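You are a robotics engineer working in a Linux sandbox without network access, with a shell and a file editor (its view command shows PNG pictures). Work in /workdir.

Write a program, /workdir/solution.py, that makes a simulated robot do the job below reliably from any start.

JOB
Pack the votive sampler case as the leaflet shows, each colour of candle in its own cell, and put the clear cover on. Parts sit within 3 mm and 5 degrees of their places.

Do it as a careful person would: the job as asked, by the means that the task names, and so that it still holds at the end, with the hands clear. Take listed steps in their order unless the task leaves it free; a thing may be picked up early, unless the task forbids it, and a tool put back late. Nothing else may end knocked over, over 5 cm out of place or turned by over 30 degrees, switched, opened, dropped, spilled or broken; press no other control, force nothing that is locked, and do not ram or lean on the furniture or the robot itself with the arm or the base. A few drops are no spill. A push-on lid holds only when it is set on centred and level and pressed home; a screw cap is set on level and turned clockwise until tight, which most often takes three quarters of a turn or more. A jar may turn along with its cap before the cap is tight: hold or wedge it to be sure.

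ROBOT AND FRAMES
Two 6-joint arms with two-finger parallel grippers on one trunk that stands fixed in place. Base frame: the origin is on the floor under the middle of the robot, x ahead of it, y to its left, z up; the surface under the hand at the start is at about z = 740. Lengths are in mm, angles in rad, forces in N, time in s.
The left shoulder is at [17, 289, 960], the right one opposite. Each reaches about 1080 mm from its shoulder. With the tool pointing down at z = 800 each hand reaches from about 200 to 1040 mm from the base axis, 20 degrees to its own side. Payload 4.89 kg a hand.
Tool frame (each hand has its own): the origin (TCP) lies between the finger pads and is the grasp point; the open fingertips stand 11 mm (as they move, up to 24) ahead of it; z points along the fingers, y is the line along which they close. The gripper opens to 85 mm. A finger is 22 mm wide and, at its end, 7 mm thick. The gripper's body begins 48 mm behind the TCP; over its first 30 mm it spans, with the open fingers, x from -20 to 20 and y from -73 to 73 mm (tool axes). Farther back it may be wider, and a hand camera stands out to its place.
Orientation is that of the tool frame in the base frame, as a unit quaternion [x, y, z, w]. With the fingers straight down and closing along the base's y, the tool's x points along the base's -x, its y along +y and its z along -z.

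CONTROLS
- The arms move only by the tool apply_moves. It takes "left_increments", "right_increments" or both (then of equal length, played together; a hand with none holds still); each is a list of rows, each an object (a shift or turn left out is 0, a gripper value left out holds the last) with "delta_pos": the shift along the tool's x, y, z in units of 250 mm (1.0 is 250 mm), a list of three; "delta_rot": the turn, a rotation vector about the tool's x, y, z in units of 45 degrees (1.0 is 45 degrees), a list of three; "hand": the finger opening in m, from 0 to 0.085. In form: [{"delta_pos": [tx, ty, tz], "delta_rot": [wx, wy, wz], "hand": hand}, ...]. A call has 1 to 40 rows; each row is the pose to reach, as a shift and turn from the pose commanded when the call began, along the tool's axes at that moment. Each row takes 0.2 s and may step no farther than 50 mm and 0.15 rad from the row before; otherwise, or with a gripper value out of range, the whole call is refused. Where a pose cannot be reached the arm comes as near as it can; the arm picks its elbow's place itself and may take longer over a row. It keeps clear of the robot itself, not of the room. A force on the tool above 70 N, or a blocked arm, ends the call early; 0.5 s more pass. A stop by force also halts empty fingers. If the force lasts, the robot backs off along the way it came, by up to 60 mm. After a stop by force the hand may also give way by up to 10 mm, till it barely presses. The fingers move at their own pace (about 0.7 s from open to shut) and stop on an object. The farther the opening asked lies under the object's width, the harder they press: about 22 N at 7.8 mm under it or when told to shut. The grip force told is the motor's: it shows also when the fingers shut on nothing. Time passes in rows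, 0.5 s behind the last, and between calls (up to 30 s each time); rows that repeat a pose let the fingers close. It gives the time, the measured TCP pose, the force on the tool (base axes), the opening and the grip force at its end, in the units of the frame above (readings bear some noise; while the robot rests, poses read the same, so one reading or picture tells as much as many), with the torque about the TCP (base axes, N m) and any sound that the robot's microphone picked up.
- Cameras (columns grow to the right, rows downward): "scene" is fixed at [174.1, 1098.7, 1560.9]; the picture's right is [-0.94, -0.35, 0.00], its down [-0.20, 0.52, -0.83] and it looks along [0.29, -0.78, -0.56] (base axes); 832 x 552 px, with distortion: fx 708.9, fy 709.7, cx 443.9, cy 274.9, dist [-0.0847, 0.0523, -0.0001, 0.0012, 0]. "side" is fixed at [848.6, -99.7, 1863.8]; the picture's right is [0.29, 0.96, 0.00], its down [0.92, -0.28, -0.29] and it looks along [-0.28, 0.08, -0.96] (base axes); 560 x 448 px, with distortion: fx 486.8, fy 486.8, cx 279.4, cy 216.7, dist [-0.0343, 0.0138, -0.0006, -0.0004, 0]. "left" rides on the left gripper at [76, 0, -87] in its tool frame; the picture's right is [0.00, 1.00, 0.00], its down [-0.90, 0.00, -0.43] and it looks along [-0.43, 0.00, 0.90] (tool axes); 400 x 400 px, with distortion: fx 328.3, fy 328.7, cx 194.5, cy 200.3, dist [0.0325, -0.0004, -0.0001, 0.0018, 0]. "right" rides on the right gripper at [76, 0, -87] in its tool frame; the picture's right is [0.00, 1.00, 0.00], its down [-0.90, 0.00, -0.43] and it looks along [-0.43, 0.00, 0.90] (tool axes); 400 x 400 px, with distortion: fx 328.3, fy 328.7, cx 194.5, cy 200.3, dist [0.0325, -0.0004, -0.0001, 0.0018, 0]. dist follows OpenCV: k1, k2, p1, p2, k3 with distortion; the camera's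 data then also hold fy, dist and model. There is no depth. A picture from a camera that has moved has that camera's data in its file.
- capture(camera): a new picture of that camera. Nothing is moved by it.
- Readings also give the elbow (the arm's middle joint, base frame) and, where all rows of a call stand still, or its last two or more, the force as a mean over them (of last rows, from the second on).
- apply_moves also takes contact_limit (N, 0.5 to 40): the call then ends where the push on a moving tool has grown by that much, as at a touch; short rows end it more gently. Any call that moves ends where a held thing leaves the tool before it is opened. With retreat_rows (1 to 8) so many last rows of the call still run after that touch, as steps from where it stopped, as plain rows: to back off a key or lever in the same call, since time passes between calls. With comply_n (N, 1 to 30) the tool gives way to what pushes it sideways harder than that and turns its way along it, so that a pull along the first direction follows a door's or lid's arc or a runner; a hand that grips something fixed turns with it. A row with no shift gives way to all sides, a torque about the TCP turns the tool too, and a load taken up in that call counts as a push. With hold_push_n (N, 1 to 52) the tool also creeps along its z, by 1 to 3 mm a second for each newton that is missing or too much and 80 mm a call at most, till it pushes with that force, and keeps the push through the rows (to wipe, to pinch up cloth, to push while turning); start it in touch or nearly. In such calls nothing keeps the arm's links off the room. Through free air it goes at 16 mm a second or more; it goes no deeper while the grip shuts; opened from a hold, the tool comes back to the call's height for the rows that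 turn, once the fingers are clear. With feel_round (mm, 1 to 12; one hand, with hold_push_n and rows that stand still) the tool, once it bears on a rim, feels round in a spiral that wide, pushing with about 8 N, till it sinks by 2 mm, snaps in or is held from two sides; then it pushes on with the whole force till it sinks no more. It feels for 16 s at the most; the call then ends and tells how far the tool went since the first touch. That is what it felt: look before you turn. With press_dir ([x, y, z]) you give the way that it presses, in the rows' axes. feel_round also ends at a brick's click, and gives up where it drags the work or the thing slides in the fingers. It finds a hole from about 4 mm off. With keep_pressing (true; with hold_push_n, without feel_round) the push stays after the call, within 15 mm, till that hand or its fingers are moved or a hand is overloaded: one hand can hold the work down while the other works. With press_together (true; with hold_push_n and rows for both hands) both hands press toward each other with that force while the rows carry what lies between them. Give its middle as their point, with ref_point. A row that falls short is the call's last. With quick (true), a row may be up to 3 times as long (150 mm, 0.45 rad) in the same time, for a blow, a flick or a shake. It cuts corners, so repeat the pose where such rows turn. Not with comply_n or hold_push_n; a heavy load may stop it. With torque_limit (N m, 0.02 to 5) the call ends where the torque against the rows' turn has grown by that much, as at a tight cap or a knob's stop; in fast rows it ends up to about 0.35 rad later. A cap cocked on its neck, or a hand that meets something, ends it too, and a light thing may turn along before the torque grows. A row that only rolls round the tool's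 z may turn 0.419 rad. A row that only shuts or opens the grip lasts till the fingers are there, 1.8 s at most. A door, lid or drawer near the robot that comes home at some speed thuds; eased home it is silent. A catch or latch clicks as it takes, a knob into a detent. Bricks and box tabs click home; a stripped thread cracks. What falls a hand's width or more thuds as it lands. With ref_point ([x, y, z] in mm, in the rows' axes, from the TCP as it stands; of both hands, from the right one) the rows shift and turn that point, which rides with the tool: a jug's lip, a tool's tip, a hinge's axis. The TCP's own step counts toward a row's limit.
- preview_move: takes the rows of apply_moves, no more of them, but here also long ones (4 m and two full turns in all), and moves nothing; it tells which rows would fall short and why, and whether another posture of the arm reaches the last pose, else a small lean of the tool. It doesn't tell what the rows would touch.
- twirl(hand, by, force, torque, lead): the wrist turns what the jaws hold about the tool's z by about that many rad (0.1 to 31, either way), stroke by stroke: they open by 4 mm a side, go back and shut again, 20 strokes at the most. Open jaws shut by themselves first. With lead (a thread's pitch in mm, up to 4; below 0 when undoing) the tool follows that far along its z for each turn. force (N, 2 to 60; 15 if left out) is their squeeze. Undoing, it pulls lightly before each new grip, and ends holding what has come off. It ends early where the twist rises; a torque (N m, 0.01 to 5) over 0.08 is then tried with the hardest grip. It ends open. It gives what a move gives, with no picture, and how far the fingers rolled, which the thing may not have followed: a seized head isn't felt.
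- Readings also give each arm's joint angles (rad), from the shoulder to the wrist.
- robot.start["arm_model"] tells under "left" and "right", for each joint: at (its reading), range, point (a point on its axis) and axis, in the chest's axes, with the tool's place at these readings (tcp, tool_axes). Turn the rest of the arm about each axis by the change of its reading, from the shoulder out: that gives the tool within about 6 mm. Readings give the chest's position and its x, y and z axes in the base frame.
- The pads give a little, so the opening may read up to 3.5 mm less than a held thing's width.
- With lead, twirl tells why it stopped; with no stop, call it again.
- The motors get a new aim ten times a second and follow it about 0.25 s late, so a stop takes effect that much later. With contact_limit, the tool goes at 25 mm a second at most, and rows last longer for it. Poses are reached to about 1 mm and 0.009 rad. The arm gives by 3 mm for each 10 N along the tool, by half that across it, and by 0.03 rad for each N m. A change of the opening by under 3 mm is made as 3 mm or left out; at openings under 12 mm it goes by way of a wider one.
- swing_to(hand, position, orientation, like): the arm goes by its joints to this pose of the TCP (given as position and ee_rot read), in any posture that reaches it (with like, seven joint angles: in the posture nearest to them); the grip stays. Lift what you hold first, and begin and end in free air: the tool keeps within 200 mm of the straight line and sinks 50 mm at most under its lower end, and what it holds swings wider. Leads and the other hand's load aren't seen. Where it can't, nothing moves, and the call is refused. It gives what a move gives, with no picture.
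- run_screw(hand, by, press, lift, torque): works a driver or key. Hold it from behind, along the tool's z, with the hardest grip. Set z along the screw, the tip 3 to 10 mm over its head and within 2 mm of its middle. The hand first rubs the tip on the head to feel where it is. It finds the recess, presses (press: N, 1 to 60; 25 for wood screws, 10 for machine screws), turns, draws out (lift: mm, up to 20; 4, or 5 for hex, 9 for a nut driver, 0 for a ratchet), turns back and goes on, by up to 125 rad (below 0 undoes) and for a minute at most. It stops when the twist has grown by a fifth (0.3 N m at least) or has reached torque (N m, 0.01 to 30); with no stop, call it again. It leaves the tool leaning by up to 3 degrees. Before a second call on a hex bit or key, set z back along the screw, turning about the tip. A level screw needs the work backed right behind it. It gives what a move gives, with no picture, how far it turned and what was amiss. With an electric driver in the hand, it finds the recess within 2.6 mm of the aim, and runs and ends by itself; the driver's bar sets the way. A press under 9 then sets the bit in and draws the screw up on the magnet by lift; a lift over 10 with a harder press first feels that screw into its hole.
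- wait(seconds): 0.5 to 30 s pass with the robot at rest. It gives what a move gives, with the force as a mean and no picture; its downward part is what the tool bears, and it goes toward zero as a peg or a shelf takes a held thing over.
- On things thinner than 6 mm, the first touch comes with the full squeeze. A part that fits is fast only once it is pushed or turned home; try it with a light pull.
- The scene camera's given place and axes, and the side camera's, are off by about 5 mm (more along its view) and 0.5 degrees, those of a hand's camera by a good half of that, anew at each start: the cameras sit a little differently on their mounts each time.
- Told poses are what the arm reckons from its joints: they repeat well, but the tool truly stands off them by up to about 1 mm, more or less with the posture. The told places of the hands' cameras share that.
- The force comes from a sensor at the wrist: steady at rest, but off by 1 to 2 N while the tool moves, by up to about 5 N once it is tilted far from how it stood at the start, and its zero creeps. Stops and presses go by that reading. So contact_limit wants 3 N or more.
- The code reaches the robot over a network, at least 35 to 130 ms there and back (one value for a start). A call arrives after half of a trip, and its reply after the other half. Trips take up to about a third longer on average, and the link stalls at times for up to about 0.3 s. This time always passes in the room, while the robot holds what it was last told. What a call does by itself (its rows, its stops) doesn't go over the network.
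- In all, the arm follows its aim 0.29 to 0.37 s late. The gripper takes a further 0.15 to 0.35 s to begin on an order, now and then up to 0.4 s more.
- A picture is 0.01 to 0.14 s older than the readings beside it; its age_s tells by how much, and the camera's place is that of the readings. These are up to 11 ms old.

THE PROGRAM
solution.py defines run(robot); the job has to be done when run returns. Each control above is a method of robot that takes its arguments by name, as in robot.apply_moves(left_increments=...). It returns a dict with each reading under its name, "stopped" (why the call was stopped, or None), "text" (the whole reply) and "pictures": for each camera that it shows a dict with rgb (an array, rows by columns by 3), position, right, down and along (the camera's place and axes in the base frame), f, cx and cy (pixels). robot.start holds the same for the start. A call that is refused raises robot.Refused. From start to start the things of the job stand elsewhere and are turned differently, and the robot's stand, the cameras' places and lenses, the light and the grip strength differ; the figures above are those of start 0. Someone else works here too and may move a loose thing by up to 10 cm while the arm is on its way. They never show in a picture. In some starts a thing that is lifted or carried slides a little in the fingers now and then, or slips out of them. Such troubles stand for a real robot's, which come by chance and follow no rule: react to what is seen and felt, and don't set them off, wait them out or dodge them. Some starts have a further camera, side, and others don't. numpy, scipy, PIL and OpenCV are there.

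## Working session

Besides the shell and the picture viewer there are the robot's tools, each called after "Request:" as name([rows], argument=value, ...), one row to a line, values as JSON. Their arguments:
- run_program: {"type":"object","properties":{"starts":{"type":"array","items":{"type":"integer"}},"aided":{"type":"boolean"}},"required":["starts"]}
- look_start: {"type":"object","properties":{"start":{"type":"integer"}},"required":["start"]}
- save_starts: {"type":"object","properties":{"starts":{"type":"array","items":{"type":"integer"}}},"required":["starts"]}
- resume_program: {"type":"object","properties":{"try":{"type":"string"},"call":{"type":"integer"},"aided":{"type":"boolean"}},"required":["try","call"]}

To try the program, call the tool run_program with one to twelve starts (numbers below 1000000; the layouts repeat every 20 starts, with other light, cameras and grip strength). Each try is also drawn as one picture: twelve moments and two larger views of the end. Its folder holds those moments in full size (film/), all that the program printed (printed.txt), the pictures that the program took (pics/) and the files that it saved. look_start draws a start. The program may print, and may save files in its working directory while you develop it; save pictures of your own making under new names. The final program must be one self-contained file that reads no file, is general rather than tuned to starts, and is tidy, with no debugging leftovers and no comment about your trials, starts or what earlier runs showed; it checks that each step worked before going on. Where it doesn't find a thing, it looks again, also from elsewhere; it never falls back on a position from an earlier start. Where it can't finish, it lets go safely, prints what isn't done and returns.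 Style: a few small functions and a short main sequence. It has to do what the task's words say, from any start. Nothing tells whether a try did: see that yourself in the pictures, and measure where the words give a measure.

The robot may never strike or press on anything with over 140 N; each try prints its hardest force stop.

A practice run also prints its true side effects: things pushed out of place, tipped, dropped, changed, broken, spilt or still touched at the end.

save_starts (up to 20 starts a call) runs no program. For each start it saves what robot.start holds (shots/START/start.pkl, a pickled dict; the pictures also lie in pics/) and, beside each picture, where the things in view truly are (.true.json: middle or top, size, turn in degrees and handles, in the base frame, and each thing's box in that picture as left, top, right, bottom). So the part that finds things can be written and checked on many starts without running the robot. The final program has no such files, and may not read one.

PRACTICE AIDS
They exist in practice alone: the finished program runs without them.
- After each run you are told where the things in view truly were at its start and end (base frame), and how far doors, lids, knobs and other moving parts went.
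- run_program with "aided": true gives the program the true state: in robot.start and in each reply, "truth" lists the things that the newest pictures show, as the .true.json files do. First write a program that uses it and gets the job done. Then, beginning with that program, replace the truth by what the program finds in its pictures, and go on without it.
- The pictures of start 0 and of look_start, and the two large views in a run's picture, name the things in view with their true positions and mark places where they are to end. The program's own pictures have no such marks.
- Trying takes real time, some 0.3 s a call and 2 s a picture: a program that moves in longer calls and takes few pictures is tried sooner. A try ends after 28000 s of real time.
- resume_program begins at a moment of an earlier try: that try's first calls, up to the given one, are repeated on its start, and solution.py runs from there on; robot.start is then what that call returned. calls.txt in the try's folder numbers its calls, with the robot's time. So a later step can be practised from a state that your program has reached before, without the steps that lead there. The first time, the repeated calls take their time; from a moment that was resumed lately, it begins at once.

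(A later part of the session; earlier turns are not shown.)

View /workdir/v/a.png

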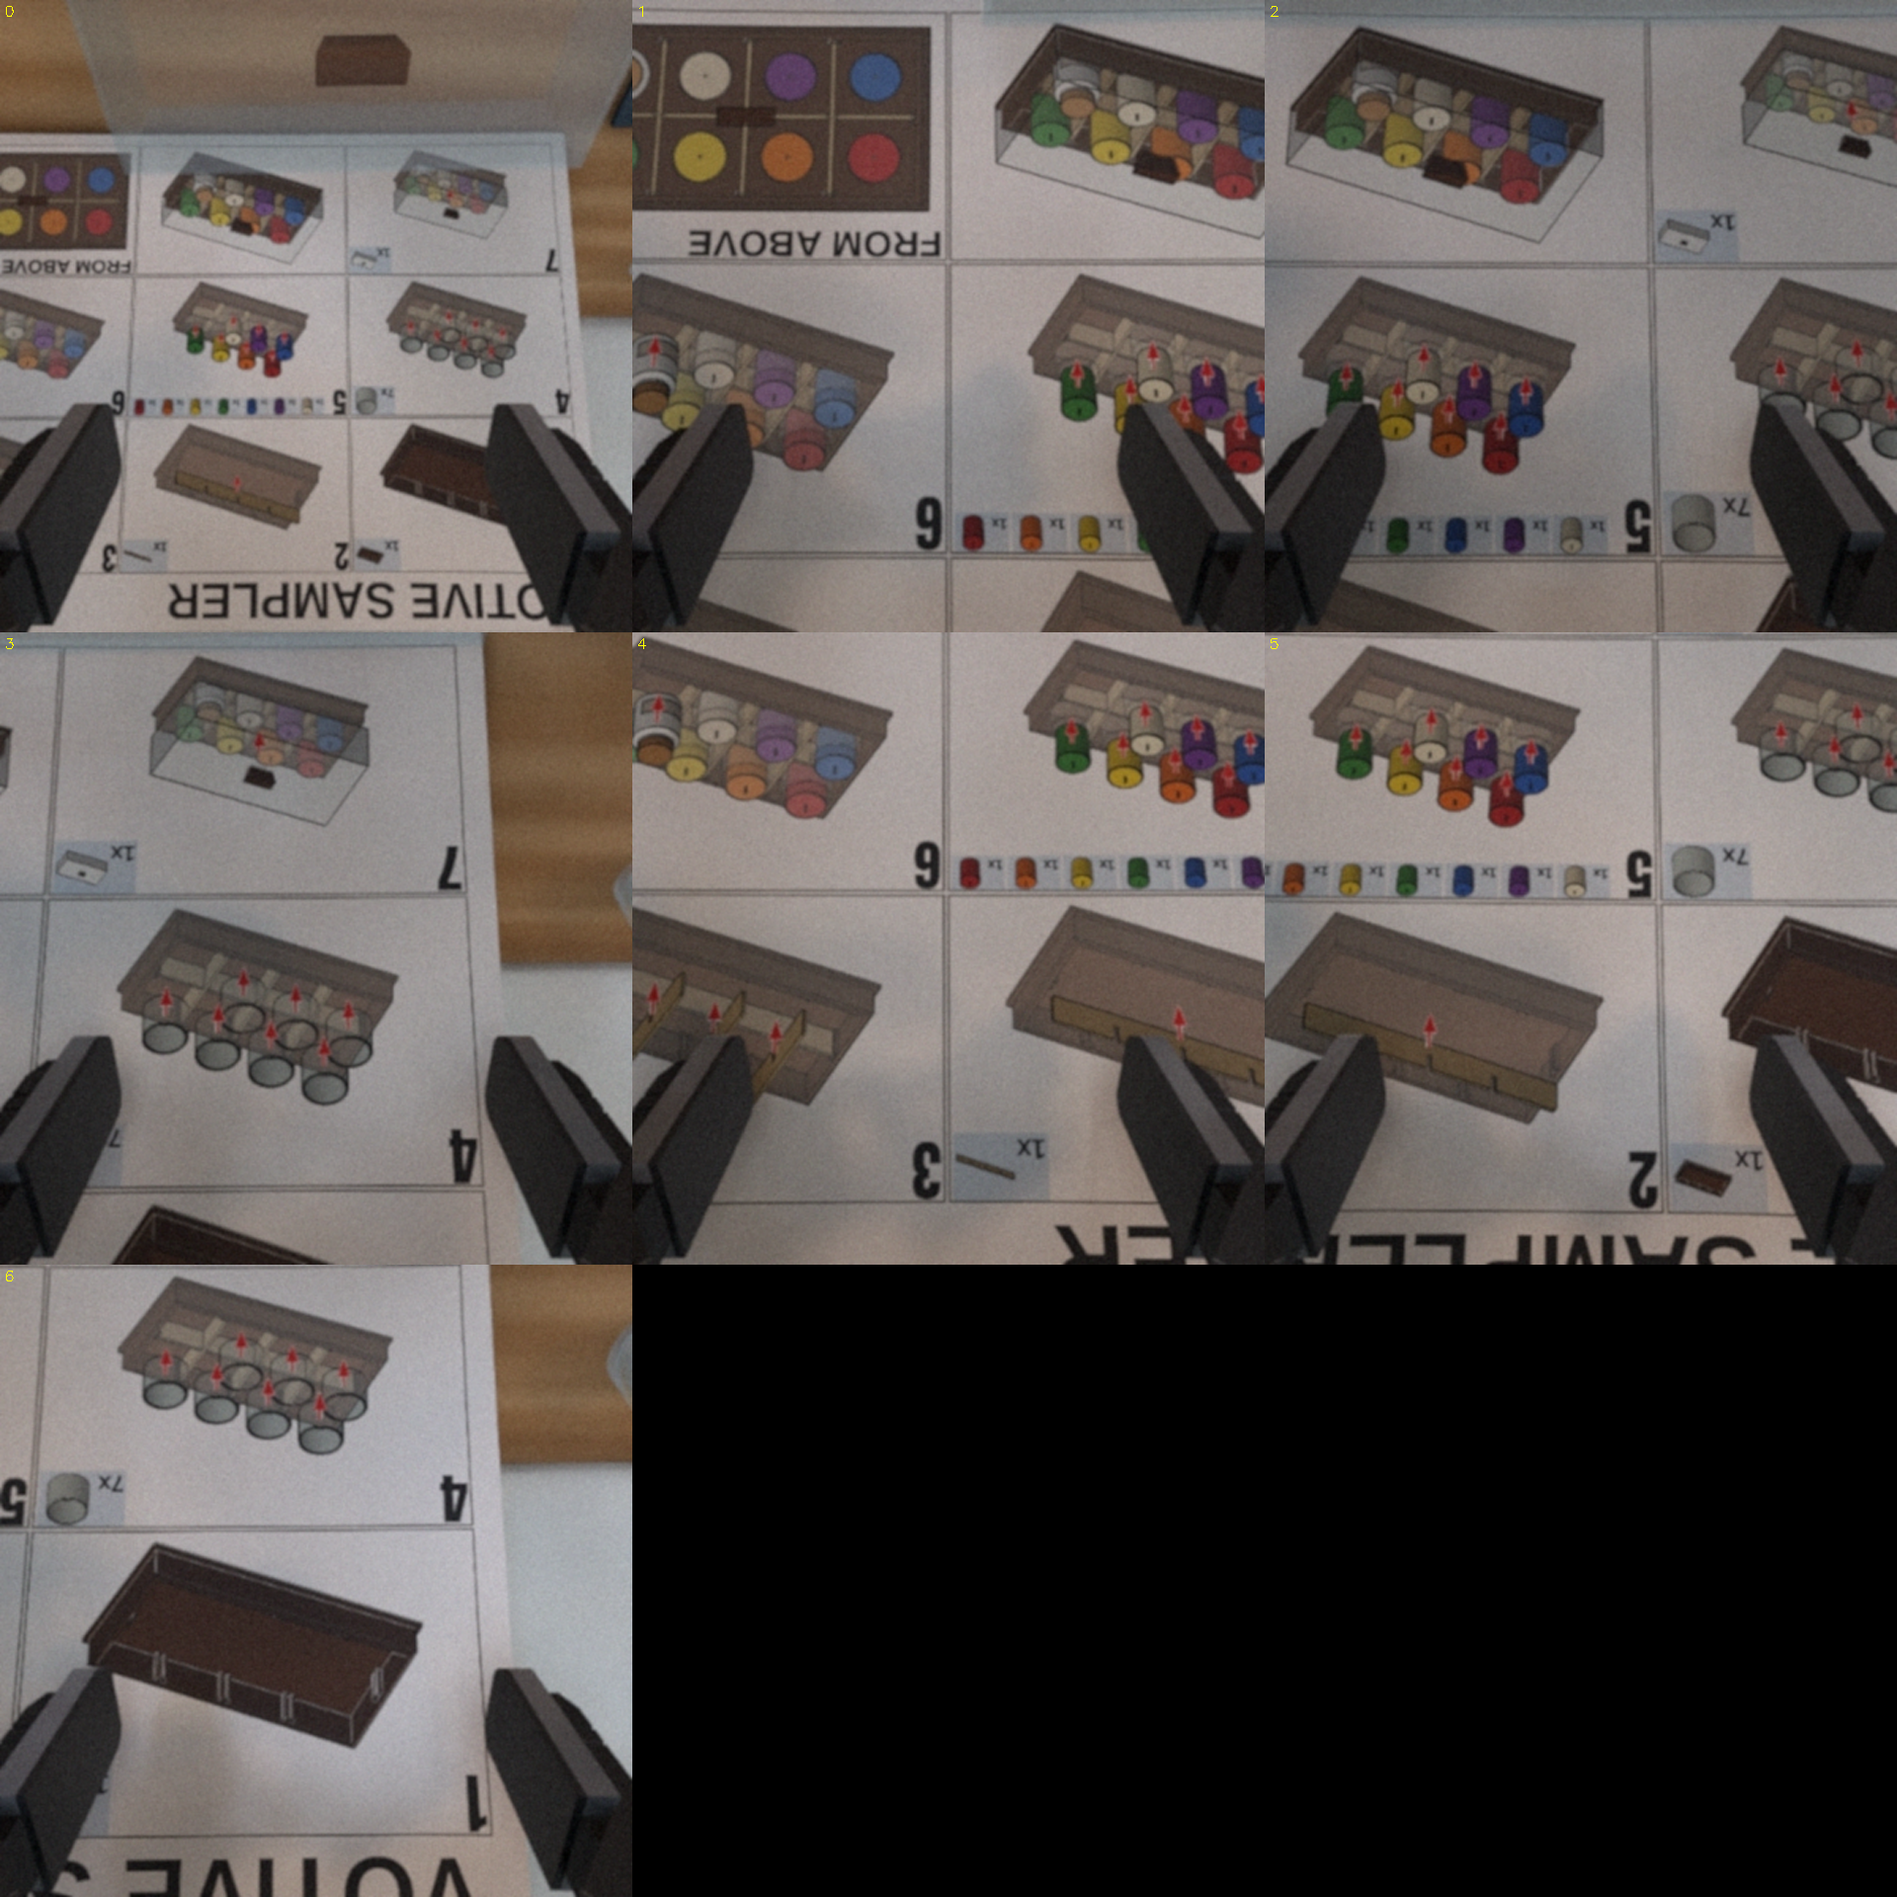

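View /workdir/v/b.png

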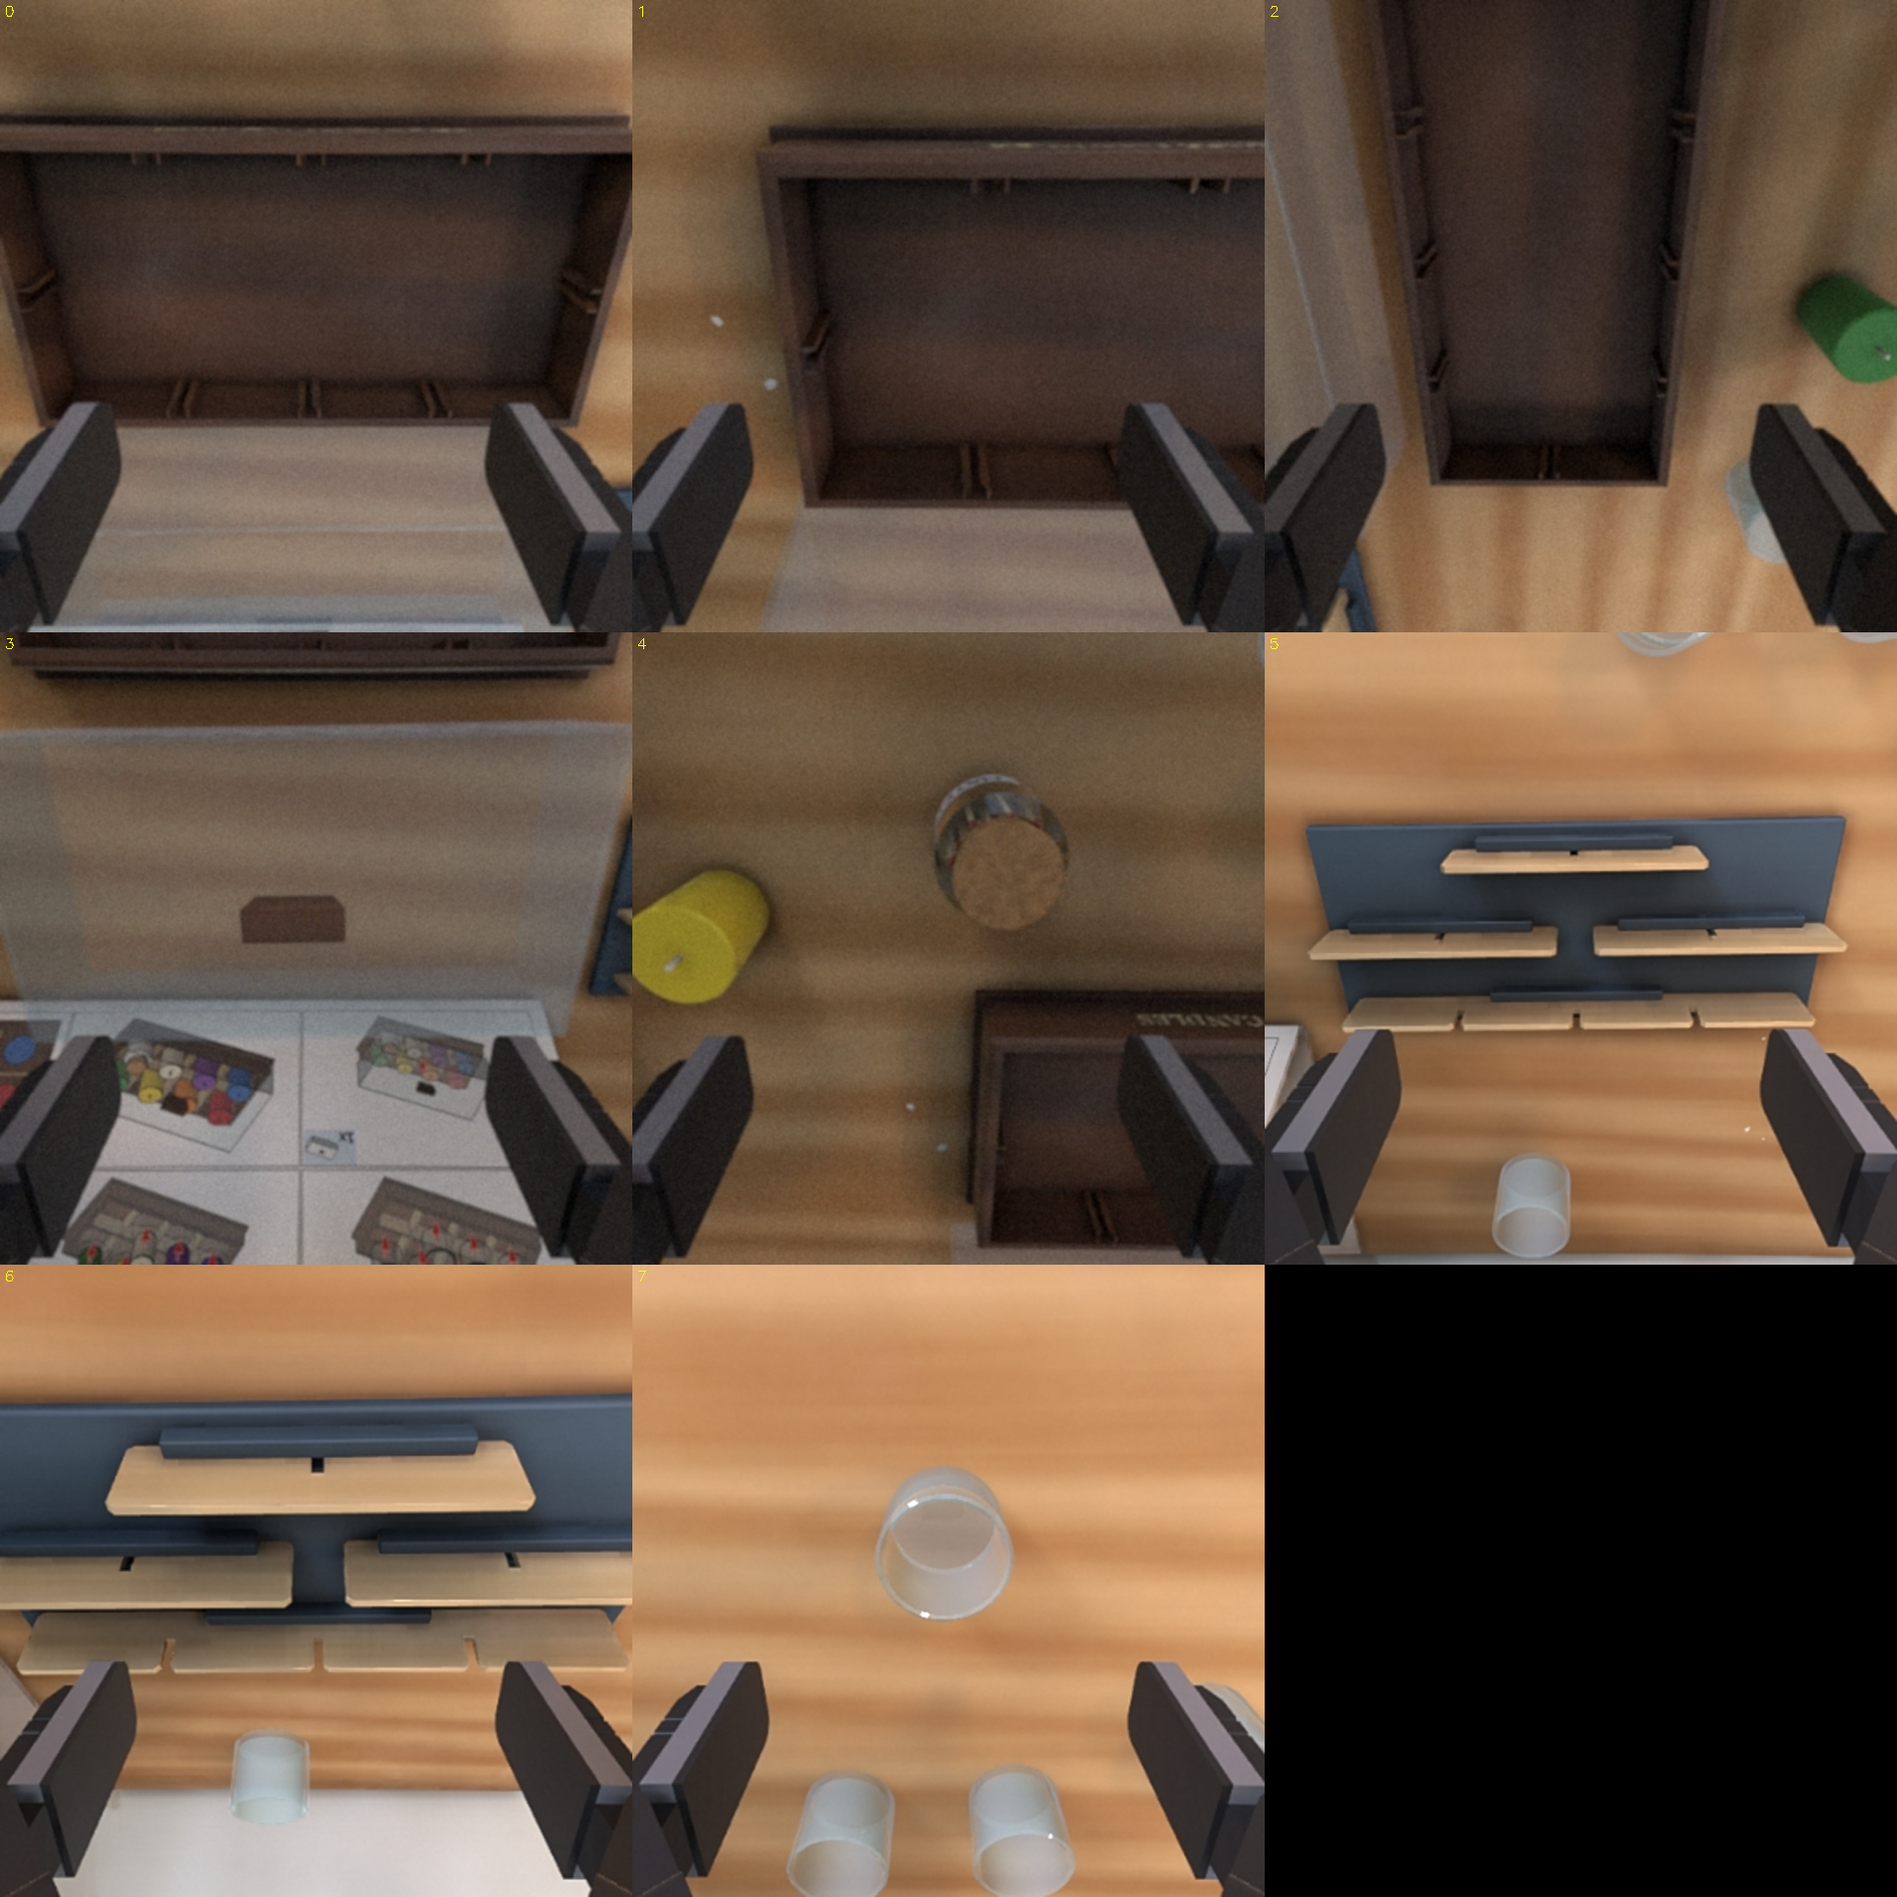

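```bash
cd /workdir; ls runs/002_start0/film; python3 -c "
import json,pickle,numpy as np,cv2
print(cv2.imread('runs/002_start0/film.png').shape)
for i in range(20):
    T=json.load(open(f'shots/{i}/pics/000_scene.true.json'))['things']
    o=[]
    for t in T:
        x,y,z=t['centre']
        if t['name'].startswith('votive'):
            o.append('%s(%d,%d|%d,%d)'%(t['name'][7],x,y,np.hypot(x-60,y-420),np.hypot(x-60,y+420)))
    print(i,' '.join(sorted(o)))
"
```

```text
00_0s.png
01_7s.png
02_7s.png
03_12s.png
04_18s.png
05_18s.png
06_24s.png
07_24s.png
08_30s.png
09_35s.png
10_35s.png
11_40s.png
(1000, 1280, 3)
0 c(465,3|581,585) c(503,-258|809,471) c(562,-333|904,509) c(617,-440|1024,557) c(790,-323|1041,736) g(400,-43|574,507) g(481,119|517,683) g(492,345|438,878) g(592,465|533,1032) g(645,296|597,924) g(967,236|925,1119)
1 c(355,-163|653,391) c(509,-142|719,528) c(572,-190|796,561) c(643,-228|871,613) c(692,-373|1014,633) g(395,350|342,839) g(550,258|516,836) g(628,253|592,880) g(639,423|579,1022) g(655,160|649,830) g(881,226|843,1044)
2 c(533,-314|873,484) c(661,-313|947,610) c(680,-450|1068,620) c(702,-235|917,668) c(763,-224|953,729) g(499,48|575,641) g(505,363|448,900) g(534,194|525,775) g(587,288|543,882) g(643,93|668,776) g(684,343|628,985)
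3 c(426,-210|728,421) c(482,-401|923,422) c(648,-249|890,612) c(649,-430|1034,589) c(676,-173|855,663) g(381,252|362,744) g(459,428|399,937) g(486,186|486,740) g(580,221|556,825) g(689,358|632,1000) g(693,261|652,929)
4 c(543,-220|801,522) c(562,-343|913,507) c(600,-495|1062,545) c(711,-374|1026,652) c(760,-311|1012,708) g(399,13|529,549) g(410,485|355,970) g(414,270|384,775) g(558,337|504,906) g(686,504|631,1116) g(833,288|784,1048)
5 c(428,9|551,565) c(567,-432|991,507) c(571,-533|1081,523) c(632,-190|836,616) c(723,-187|898,702) g(458,182|463,721) g(480,342|427,870) g(581,312|532,898) g(582,410|522,980) g(608,203|589,829) g(738,190|715,912)
6 c(464,-309|833,418) c(520,-142|726,537) c(603,-83|740,639) c(759,-439|1107,699) c(847,-195|998,818) g(497,32|584,628) g(537,204|523,785) g(610,370|552,962) g(678,381|619,1011) g(679,189|660,868) g(898,469|839,1221)
7 c(645,-167|828,637) c(685,-354|994,628) c(710,-189|890,689) c(784,-281|1007,737) c(794,-156|933,780) g(502,484|446,1006) g(538,390|478,940) g(583,-33|691,650) g(679,262|638,921) g(679,532|629,1135) g(754,412|694,1083)
8 c(362,-95|597,443) c(552,-420|973,492) c(559,-230|819,533) c(632,-255|884,595) c(719,-400|1051,659) g(404,286|369,785) g(422,47|519,590) g(450,161|468,699) g(463,363|407,880) g(592,272|552,872) g(871,254|827,1054)
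9 c(489,-261|804,457) c(658,-408|1021,598) c(774,-467|1138,715) c(818,-197|977,790) c(874,-366|1131,815) g(527,227|505,797) g(554,349|499,914) g(615,180|604,817) g(687,363|629,1003) g(825,480|767,1181) g(959,216|921,1101)
10 c(449,-431|935,389) c(490,-159|721,503) c(523,-422|960,463) c(535,-577|1104,500) c(661,-368|991,603) g(507,395|447,929) g(594,347|538,934) g(645,254|608,892) g(672,178|658,855) g(680,426|620,1048) g(920,280|871,1108)
11 c(385,-278|769,354) c(518,-304|856,472) c(533,-602|1126,506) c(576,-242|839,545) c(624,-476|1058,566) g(347,35|480,537) g(419,293|380,798) g(435,49|527,600) g(499,413|439,941) g(589,425|529,996) g(601,68|645,728)
12 c(462,-200|738,458) c(539,-225|803,517) c(576,-387|957,517) c(622,-312|922,572) c(659,-228|882,629) g(399,308|357,803) g(437,215|429,738) g(506,393|446,927) g(577,296|531,883) g(593,213|571,827) g(877,365|818,1133)
13 c(545,-532|1068,497) c(548,-420|971,488) c(618,-440|1025,558) c(668,-283|929,623) c(757,-308|1007,705) g(449,78|517,631) g(561,248|529,835) g(571,163|571,775) g(587,87|623,731) g(669,444|609,1057) g(878,260|833,1063)
14 c(487,-285|824,447) c(631,-380|982,572) c(731,-251|948,691) c(748,-164|902,734) c(838,-168|975,817) g(574,400|514,967) g(583,229|556,833) g(608,301|560,905) g(691,127|695,835) g(744,351|687,1030) g(987,208|950,1119)
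15 c(494,-335|870,442) c(536,-200|781,524) c(636,-216|858,611) c(687,-357|998,630) c(701,-236|917,666) g(404,38|514,572) g(482,553|442,1060) g(497,232|475,784) g(544,323|493,886) g(810,379|751,1095) g(848,237|808,1025)
16 c(464,-178|721,470) c(487,134|513,699) c(550,-424|975,490) c(597,-347|936,541) c(700,-283|950,654) g(423,206|421,723) g(527,209|512,783) g(550,432|490,982) g(598,317|547,912) g(613,196|596,827) g(981,283|931,1158)
17 c(604,-380|967,545) c(677,-281|933,632) c(818,-355|1084,760) c(828,-214|995,795) c(941,-326|1154,886) g(608,203|589,829) g(625,330|572,939) g(685,256|646,920) g(695,409|635,1044) g(822,532|770,1219) g(965,251|920,1126)
18 c(485,-396|920,425) c(717,-316|986,665) c(720,-232|927,686) c(814,-489|1181,757) c(830,-144|954,817) g(544,252|512,828) g(647,341|592,961) g(649,244|614,887) g(703,445|643,1077) g(748,240|711,953) g(971,313|917,1169)
19 c(556,-279|857,515) c(642,-362|974,584) c(763,-215|947,732) c(862,-195|1010,832) c(955,-310|1154,901) g(1058,232|1015,1192) g(550,292|506,864) g(628,414|568,1009) g(722,400|662,1053) g(746,215|715,934) g(769,480|711,1145)
```

View /workdir/runs/002_start0/film.png

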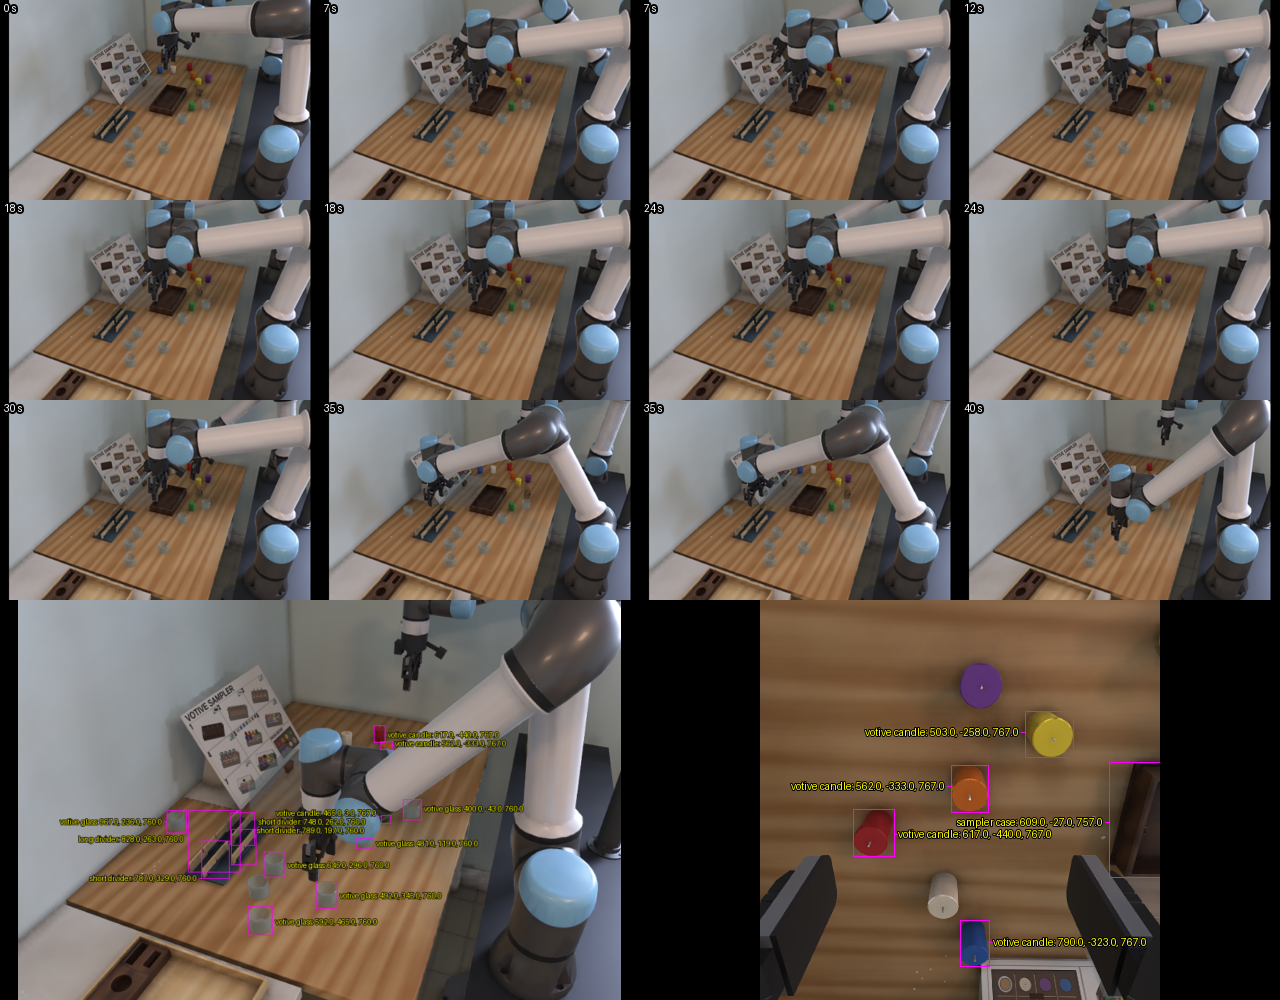

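```bash
cd /workdir; cat > base.py <<'E'
import numpy as np, cv2, pickle
from scipy.spatial.transform import Rotation as Rot

def down(yaw=0.0, tilt=0.0):
    return (Rot.from_euler('z', yaw) * Rot.from_euler('y', np.pi - tilt)).as_matrix()
def wrap(a, period=2*np.pi): return (a + period/2) % period - period/2
class Arm:
    def __init__(s, robot, side):
        s.robot, s.side, s.r = robot, side, robot.start
        s.base = np.array([60, 420 if side == 'left' else -420.])
        s.yaw, s.tilt = 0., 0.
    @property
    def p(s): return np.array(s.r[s.side + '_position'], float)
    @property
    def R(s): return Rot.from_quat(s.r[s.side + '_ee_rot']).as_matrix()
    def azimuth(s, p):
        d = np.array(p[:2]) - s.base
        return np.arctan2(d[1], d[0]) + np.arcsin(134/np.hypot(*d)) * (1 if s.side == 'left' else -1)
    def go(s, p=None, yaw=None, tilt=None, hand=None, step=45, hold=1, **kw):
        p0, R0 = s.p, s.R
        p = p0 if p is None else np.array(p, float)
        if yaw is None: yaw = s.yaw
        else: a = s.azimuth(p); yaw = a + np.clip(wrap(yaw - a), -2.95, 2.95)
        tilt = s.tilt if tilt is None else tilt
        n = int(max(1, np.ceil(np.linalg.norm(p-p0) / step), np.ceil(np.hypot(yaw-s.yaw, tilt-s.tilt) / 0.135)))
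        poses = [(p0 + (p-p0)*k/n, down(s.yaw+(yaw-s.yaw)*k/n, s.tilt+(tilt-s.tilt)*k/n)) for k in list(range(1, n + 1)) + [n] * hold]
        s.yaw, s.tilt = yaw, tilt
        while poses:
            part, poses = poses[:40], poses[40:]
            p0, R0 = s.p, s.R
            rows = [dict(delta_pos=list(R0.T@(q-p0)/250), delta_rot=list(Rot.from_matrix(R0.T@Q).as_rotvec()/(np.pi/4))) for q, Q in part]
            if hand is not None:
                for r in rows: r['hand'] = hand / 1000
            s.r = s.robot.apply_moves(**{s.side + '_increments': rows}, **kw)
        return s.r
    def pic(s, tag=None):
        s.r = s.robot.capture(camera=s.side)
        pic = s.r['pictures'][s.side]
        LOG.append(dict(tag=tag, side=s.side, pic=pic, p=s.p, R=s.R, opening=s.r[s.side+'_opening'], truth=s.r.get('truth')))
        return pic
LOG = []
E
cat base.py > solution.py; cat >> solution.py <<'E'
def run(robot):
    L, Rr = Arm(robot, 'left'), Arm(robot, 'right')
    T = robot.start['truth']
    if isinstance(T, dict): T = T['things']
    case = T[0]; c = np.array(case['centre'][:2]); cy = np.radians(case['yaw'])
    def calib(A):
        a = A.azimuth(c)
        ys = sorted(a + wrap(cy + k*np.pi/2 - a) for k in range(4))
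        for k, y in enumerate(ys):
            A.go([*c, 930 if k % 2 else 950], y); A.pic('case')
        A.go([*c, 860], ys[-1]); A.pic('case')
        A.go([*c, 860], ys[-2]); A.pic('case')
        A.go([*c, 1050], ys[-2]); A.pic('case')
    for p in [(400, -420, 1080), (650, -420, 1080)]:
        Rr.go(p, 0); Rr.pic('survey')
    for p in [(400, 380, 1080), (680, 380, 1080), (680, 30, 1080), (400, 30, 1080)]:
        L.go(p, 0); L.pic('survey')
    calib(L)
    ld = T[1]; d = np.array(ld['centre'][:2]); dy = np.radians(ld['yaw']) + np.pi/2
    L.go([d[0]-90, d[1], 930], dy); L.pic('rack')
    L.go([d[0]-60, d[1], 860], dy - np.pi/2); L.pic('rack')
    L.go([450, 420, 1080], 0)
    Rr.go([650, -150, 1080], 0); Rr.pic('survey')
    calib(Rr)
    Rr.go([c[0], -150, 1050], 0)
    pickle.dump(LOG, open('log.pkl', 'wb'))
E
```

```text
(no output)
```

Request:
run_program(starts=[0,1], aided=true)

```text
start 0: the program crashed; ended at 2 s after 2 calls; force stops 0; side effects: none; picture: runs/003_start0/film.png
truly, at the start (base frame, mm): sampler case middle [609.0, -27.0, 757.0], turned -90.0 degrees; long divider middle [828.0, 263.0, 760.0], turned -89.0 degrees; short divider middle [787.0, 329.0, 760.0], turned -89.0 degrees; short divider middle [789.0, 197.0, 760.0], turned -89.0 degrees; short divider middle [748.0, 262.0, 760.0], turned -89.0 degrees; votive glass middle [400.0, -43.0, 760.0], turned 168.0 degrees; votive candle middle [617.0, -440.0, 767.0], turned 19.0 degrees; votive glass middle [592.0, 465.0, 760.0], turned 132.0 degrees; votive candle middle [562.0, -333.0, 767.0], turned 179.0 degrees; votive glass middle [481.0, 119.0, 760.0], turned 47.0 degrees; votive candle middle [503.0, -258.0, 767.0], turned -66.0 degrees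; votive glass middle [645.0, 296.0, 760.0], turned -180.0 degrees; votive candle middle [465.0, 3.0, 767.0], turned 169.0 degrees; votive glass middle [492.0, 345.0, 760.0], turned 78.0 degrees; votive candle middle [790.0, -323.0, 767.0], turned -145.0 degrees; votive glass middle [967.0, 236.0, 760.0], turned 30.0 degrees
truly, at the end (base frame, mm): sampler case middle [609.0, -27.0, 757.0], turned -90.0 degrees; long divider middle [828.0, 263.0, 760.0], turned -89.0 degrees; short divider middle [787.0, 329.0, 760.0], turned -89.0 degrees; short divider middle [789.0, 197.0, 760.0], turned -89.0 degrees; short divider middle [748.0, 262.0, 760.0], turned -89.0 degrees; votive glass middle [400.0, -43.0, 760.0], turned 168.0 degrees; votive candle middle [617.0, -440.0, 767.0], turned 19.0 degrees; votive glass middle [592.0, 465.0, 760.0], turned 132.0 degrees; votive candle middle [562.0, -333.0, 767.0], turned 179.0 degrees; votive glass middle [481.0, 119.0, 760.0], turned 47.0 degrees; votive candle middle [503.0, -258.0, 767.0], turned -66.0 degrees; votive glass middle [645.0, 296.0, 760.0], turned -180.0 degrees; votive candle middle [465.0, 3.0, 767.0], turned 169.0 degrees; votive glass middle [492.0, 345.0, 760.0], turned 78.0 degrees; votive candle middle [790.0, -323.0, 767.0], turned -145.0 degrees; votive glass middle [967.0, 236.0, 760.0], turned 30.0 degrees
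Traceback (most recent call last):
  File "solution.py", line 56, in run
    Rr.go(p, 0); Rr.pic('survey')
                 ~~~~~~^^^^^^^^^^
  File "solution.py", line 39, in pic
    LOG.append(dict(tag=tag, side=s.side, pic=pic, p=s.p, R=s.R, opening=s.r[s.side+'_opening'], truth=s.r.get('truth')))
                                                     ^^^
  File "solution.py", line 13, in p
    def p(s): return np.array(s.r[s.side + '_position'], float)
                              ~~~^^^^^^^^^^^^^^^^^^^^^^
KeyError: 'right_position'

start 1: the program crashed; ended at 2 s after 2 calls; force stops 0; side effects: none; picture: runs/003_start1/film.png
truly, at the start (base frame, mm): sampler case middle [468.0, 1.0, 757.0], turned -8.0 degrees; long divider middle [809.0, 320.0, 760.0], turned -90.0 degrees; short divider middle [769.0, 386.0, 760.0], turned -90.0 degrees; short divider middle [769.0, 254.0, 760.0], turned -90.0 degrees; short divider middle [729.0, 320.0, 760.0], turned -90.0 degrees; votive glass middle [639.0, 423.0, 760.0], turned -155.0 degrees; votive candle middle [643.0, -228.0, 767.0], turned -120.0 degrees; votive glass middle [655.0, 160.0, 760.0], turned 61.0 degrees; votive candle middle [509.0, -142.0, 767.0], turned -143.0 degrees; votive glass middle [628.0, 253.0, 760.0], turned 180.0 degrees; votive candle middle [572.0, -190.0, 767.0], turned 86.0 degrees; votive glass middle [395.0, 350.0, 760.0], turned 149.0 degrees; votive candle middle [692.0, -373.0, 767.0], turned 164.0 degrees; votive glass middle [881.0, 226.0, 760.0], turned 45.0 degrees; votive candle middle [355.0, -163.0, 767.0], turned 161.0 degrees; votive glass middle [550.0, 258.0, 760.0], turned 130.0 degrees
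truly, at the end (base frame, mm): sampler case middle [468.0, 1.0, 757.0], turned -8.0 degrees; long divider middle [809.0, 320.0, 760.0], turned -90.0 degrees; short divider middle [769.0, 386.0, 760.0], turned -90.0 degrees; short divider middle [769.0, 254.0, 760.0], turned -90.0 degrees; short divider middle [729.0, 320.0, 760.0], turned -90.0 degrees; votive glass middle [639.0, 423.0, 760.0], turned -155.0 degrees; votive candle middle [643.0, -228.0, 767.0], turned -120.0 degrees; votive glass middle [655.0, 160.0, 760.0], turned 61.0 degrees; votive candle middle [509.0, -142.0, 767.0], turned -143.0 degrees; votive glass middle [628.0, 253.0, 760.0], turned 180.0 degrees; votive candle middle [572.0, -190.0, 767.0], turned 86.0 degrees; votive glass middle [395.0, 350.0, 760.0], turned 149.0 degrees; votive candle middle [692.0, -373.0, 767.0], turned 164.0 degrees; votive glass middle [881.0, 226.0, 760.0], turned 45.0 degrees; votive candle middle [355.0, -163.0, 767.0], turned 161.0 degrees; votive glass middle [550.0, 258.0, 760.0], turned 130.0 degrees
Traceback (most recent call last):
  File "solution.py", line 56, in run
    Rr.go(p, 0); Rr.pic('survey')
                 ~~~~~~^^^^^^^^^^
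  File "solution.py", line 39, in pic
    LOG.append(dict(tag=tag, side=s.side, pic=pic, p=s.p, R=s.R, opening=s.r[s.side+'_opening'], truth=s.r.get('truth')))
                                                     ^^^
  File "solution.py", line 13, in p
    def p(s): return np.array(s.r[s.side + '_position'], float)
                              ~~~^^^^^^^^^^^^^^^^^^^^^^
KeyError: 'right_position'
```

```bash
cd /workdir; ls runs runs/*_start1
```

```text
runs:
002_start0
003_start0
003_start1

runs/003_start1:
calls.txt
film
film.png
pics
printed.txt
solution.py
```

```bash
cd /workdir; sed -i "s/s.r = s.robot.capture(camera=s.side)/r = s.robot.capture(camera=s.side)/; s/pic = s.r\['pictures'\]/pic = r['pictures']/; s/truth=s.r.get/truth=r.get/" solution.py base.py; df -h /workdir | tail -1
```

```text
/dev/vda        252G  1.5G   80G   2% /
```

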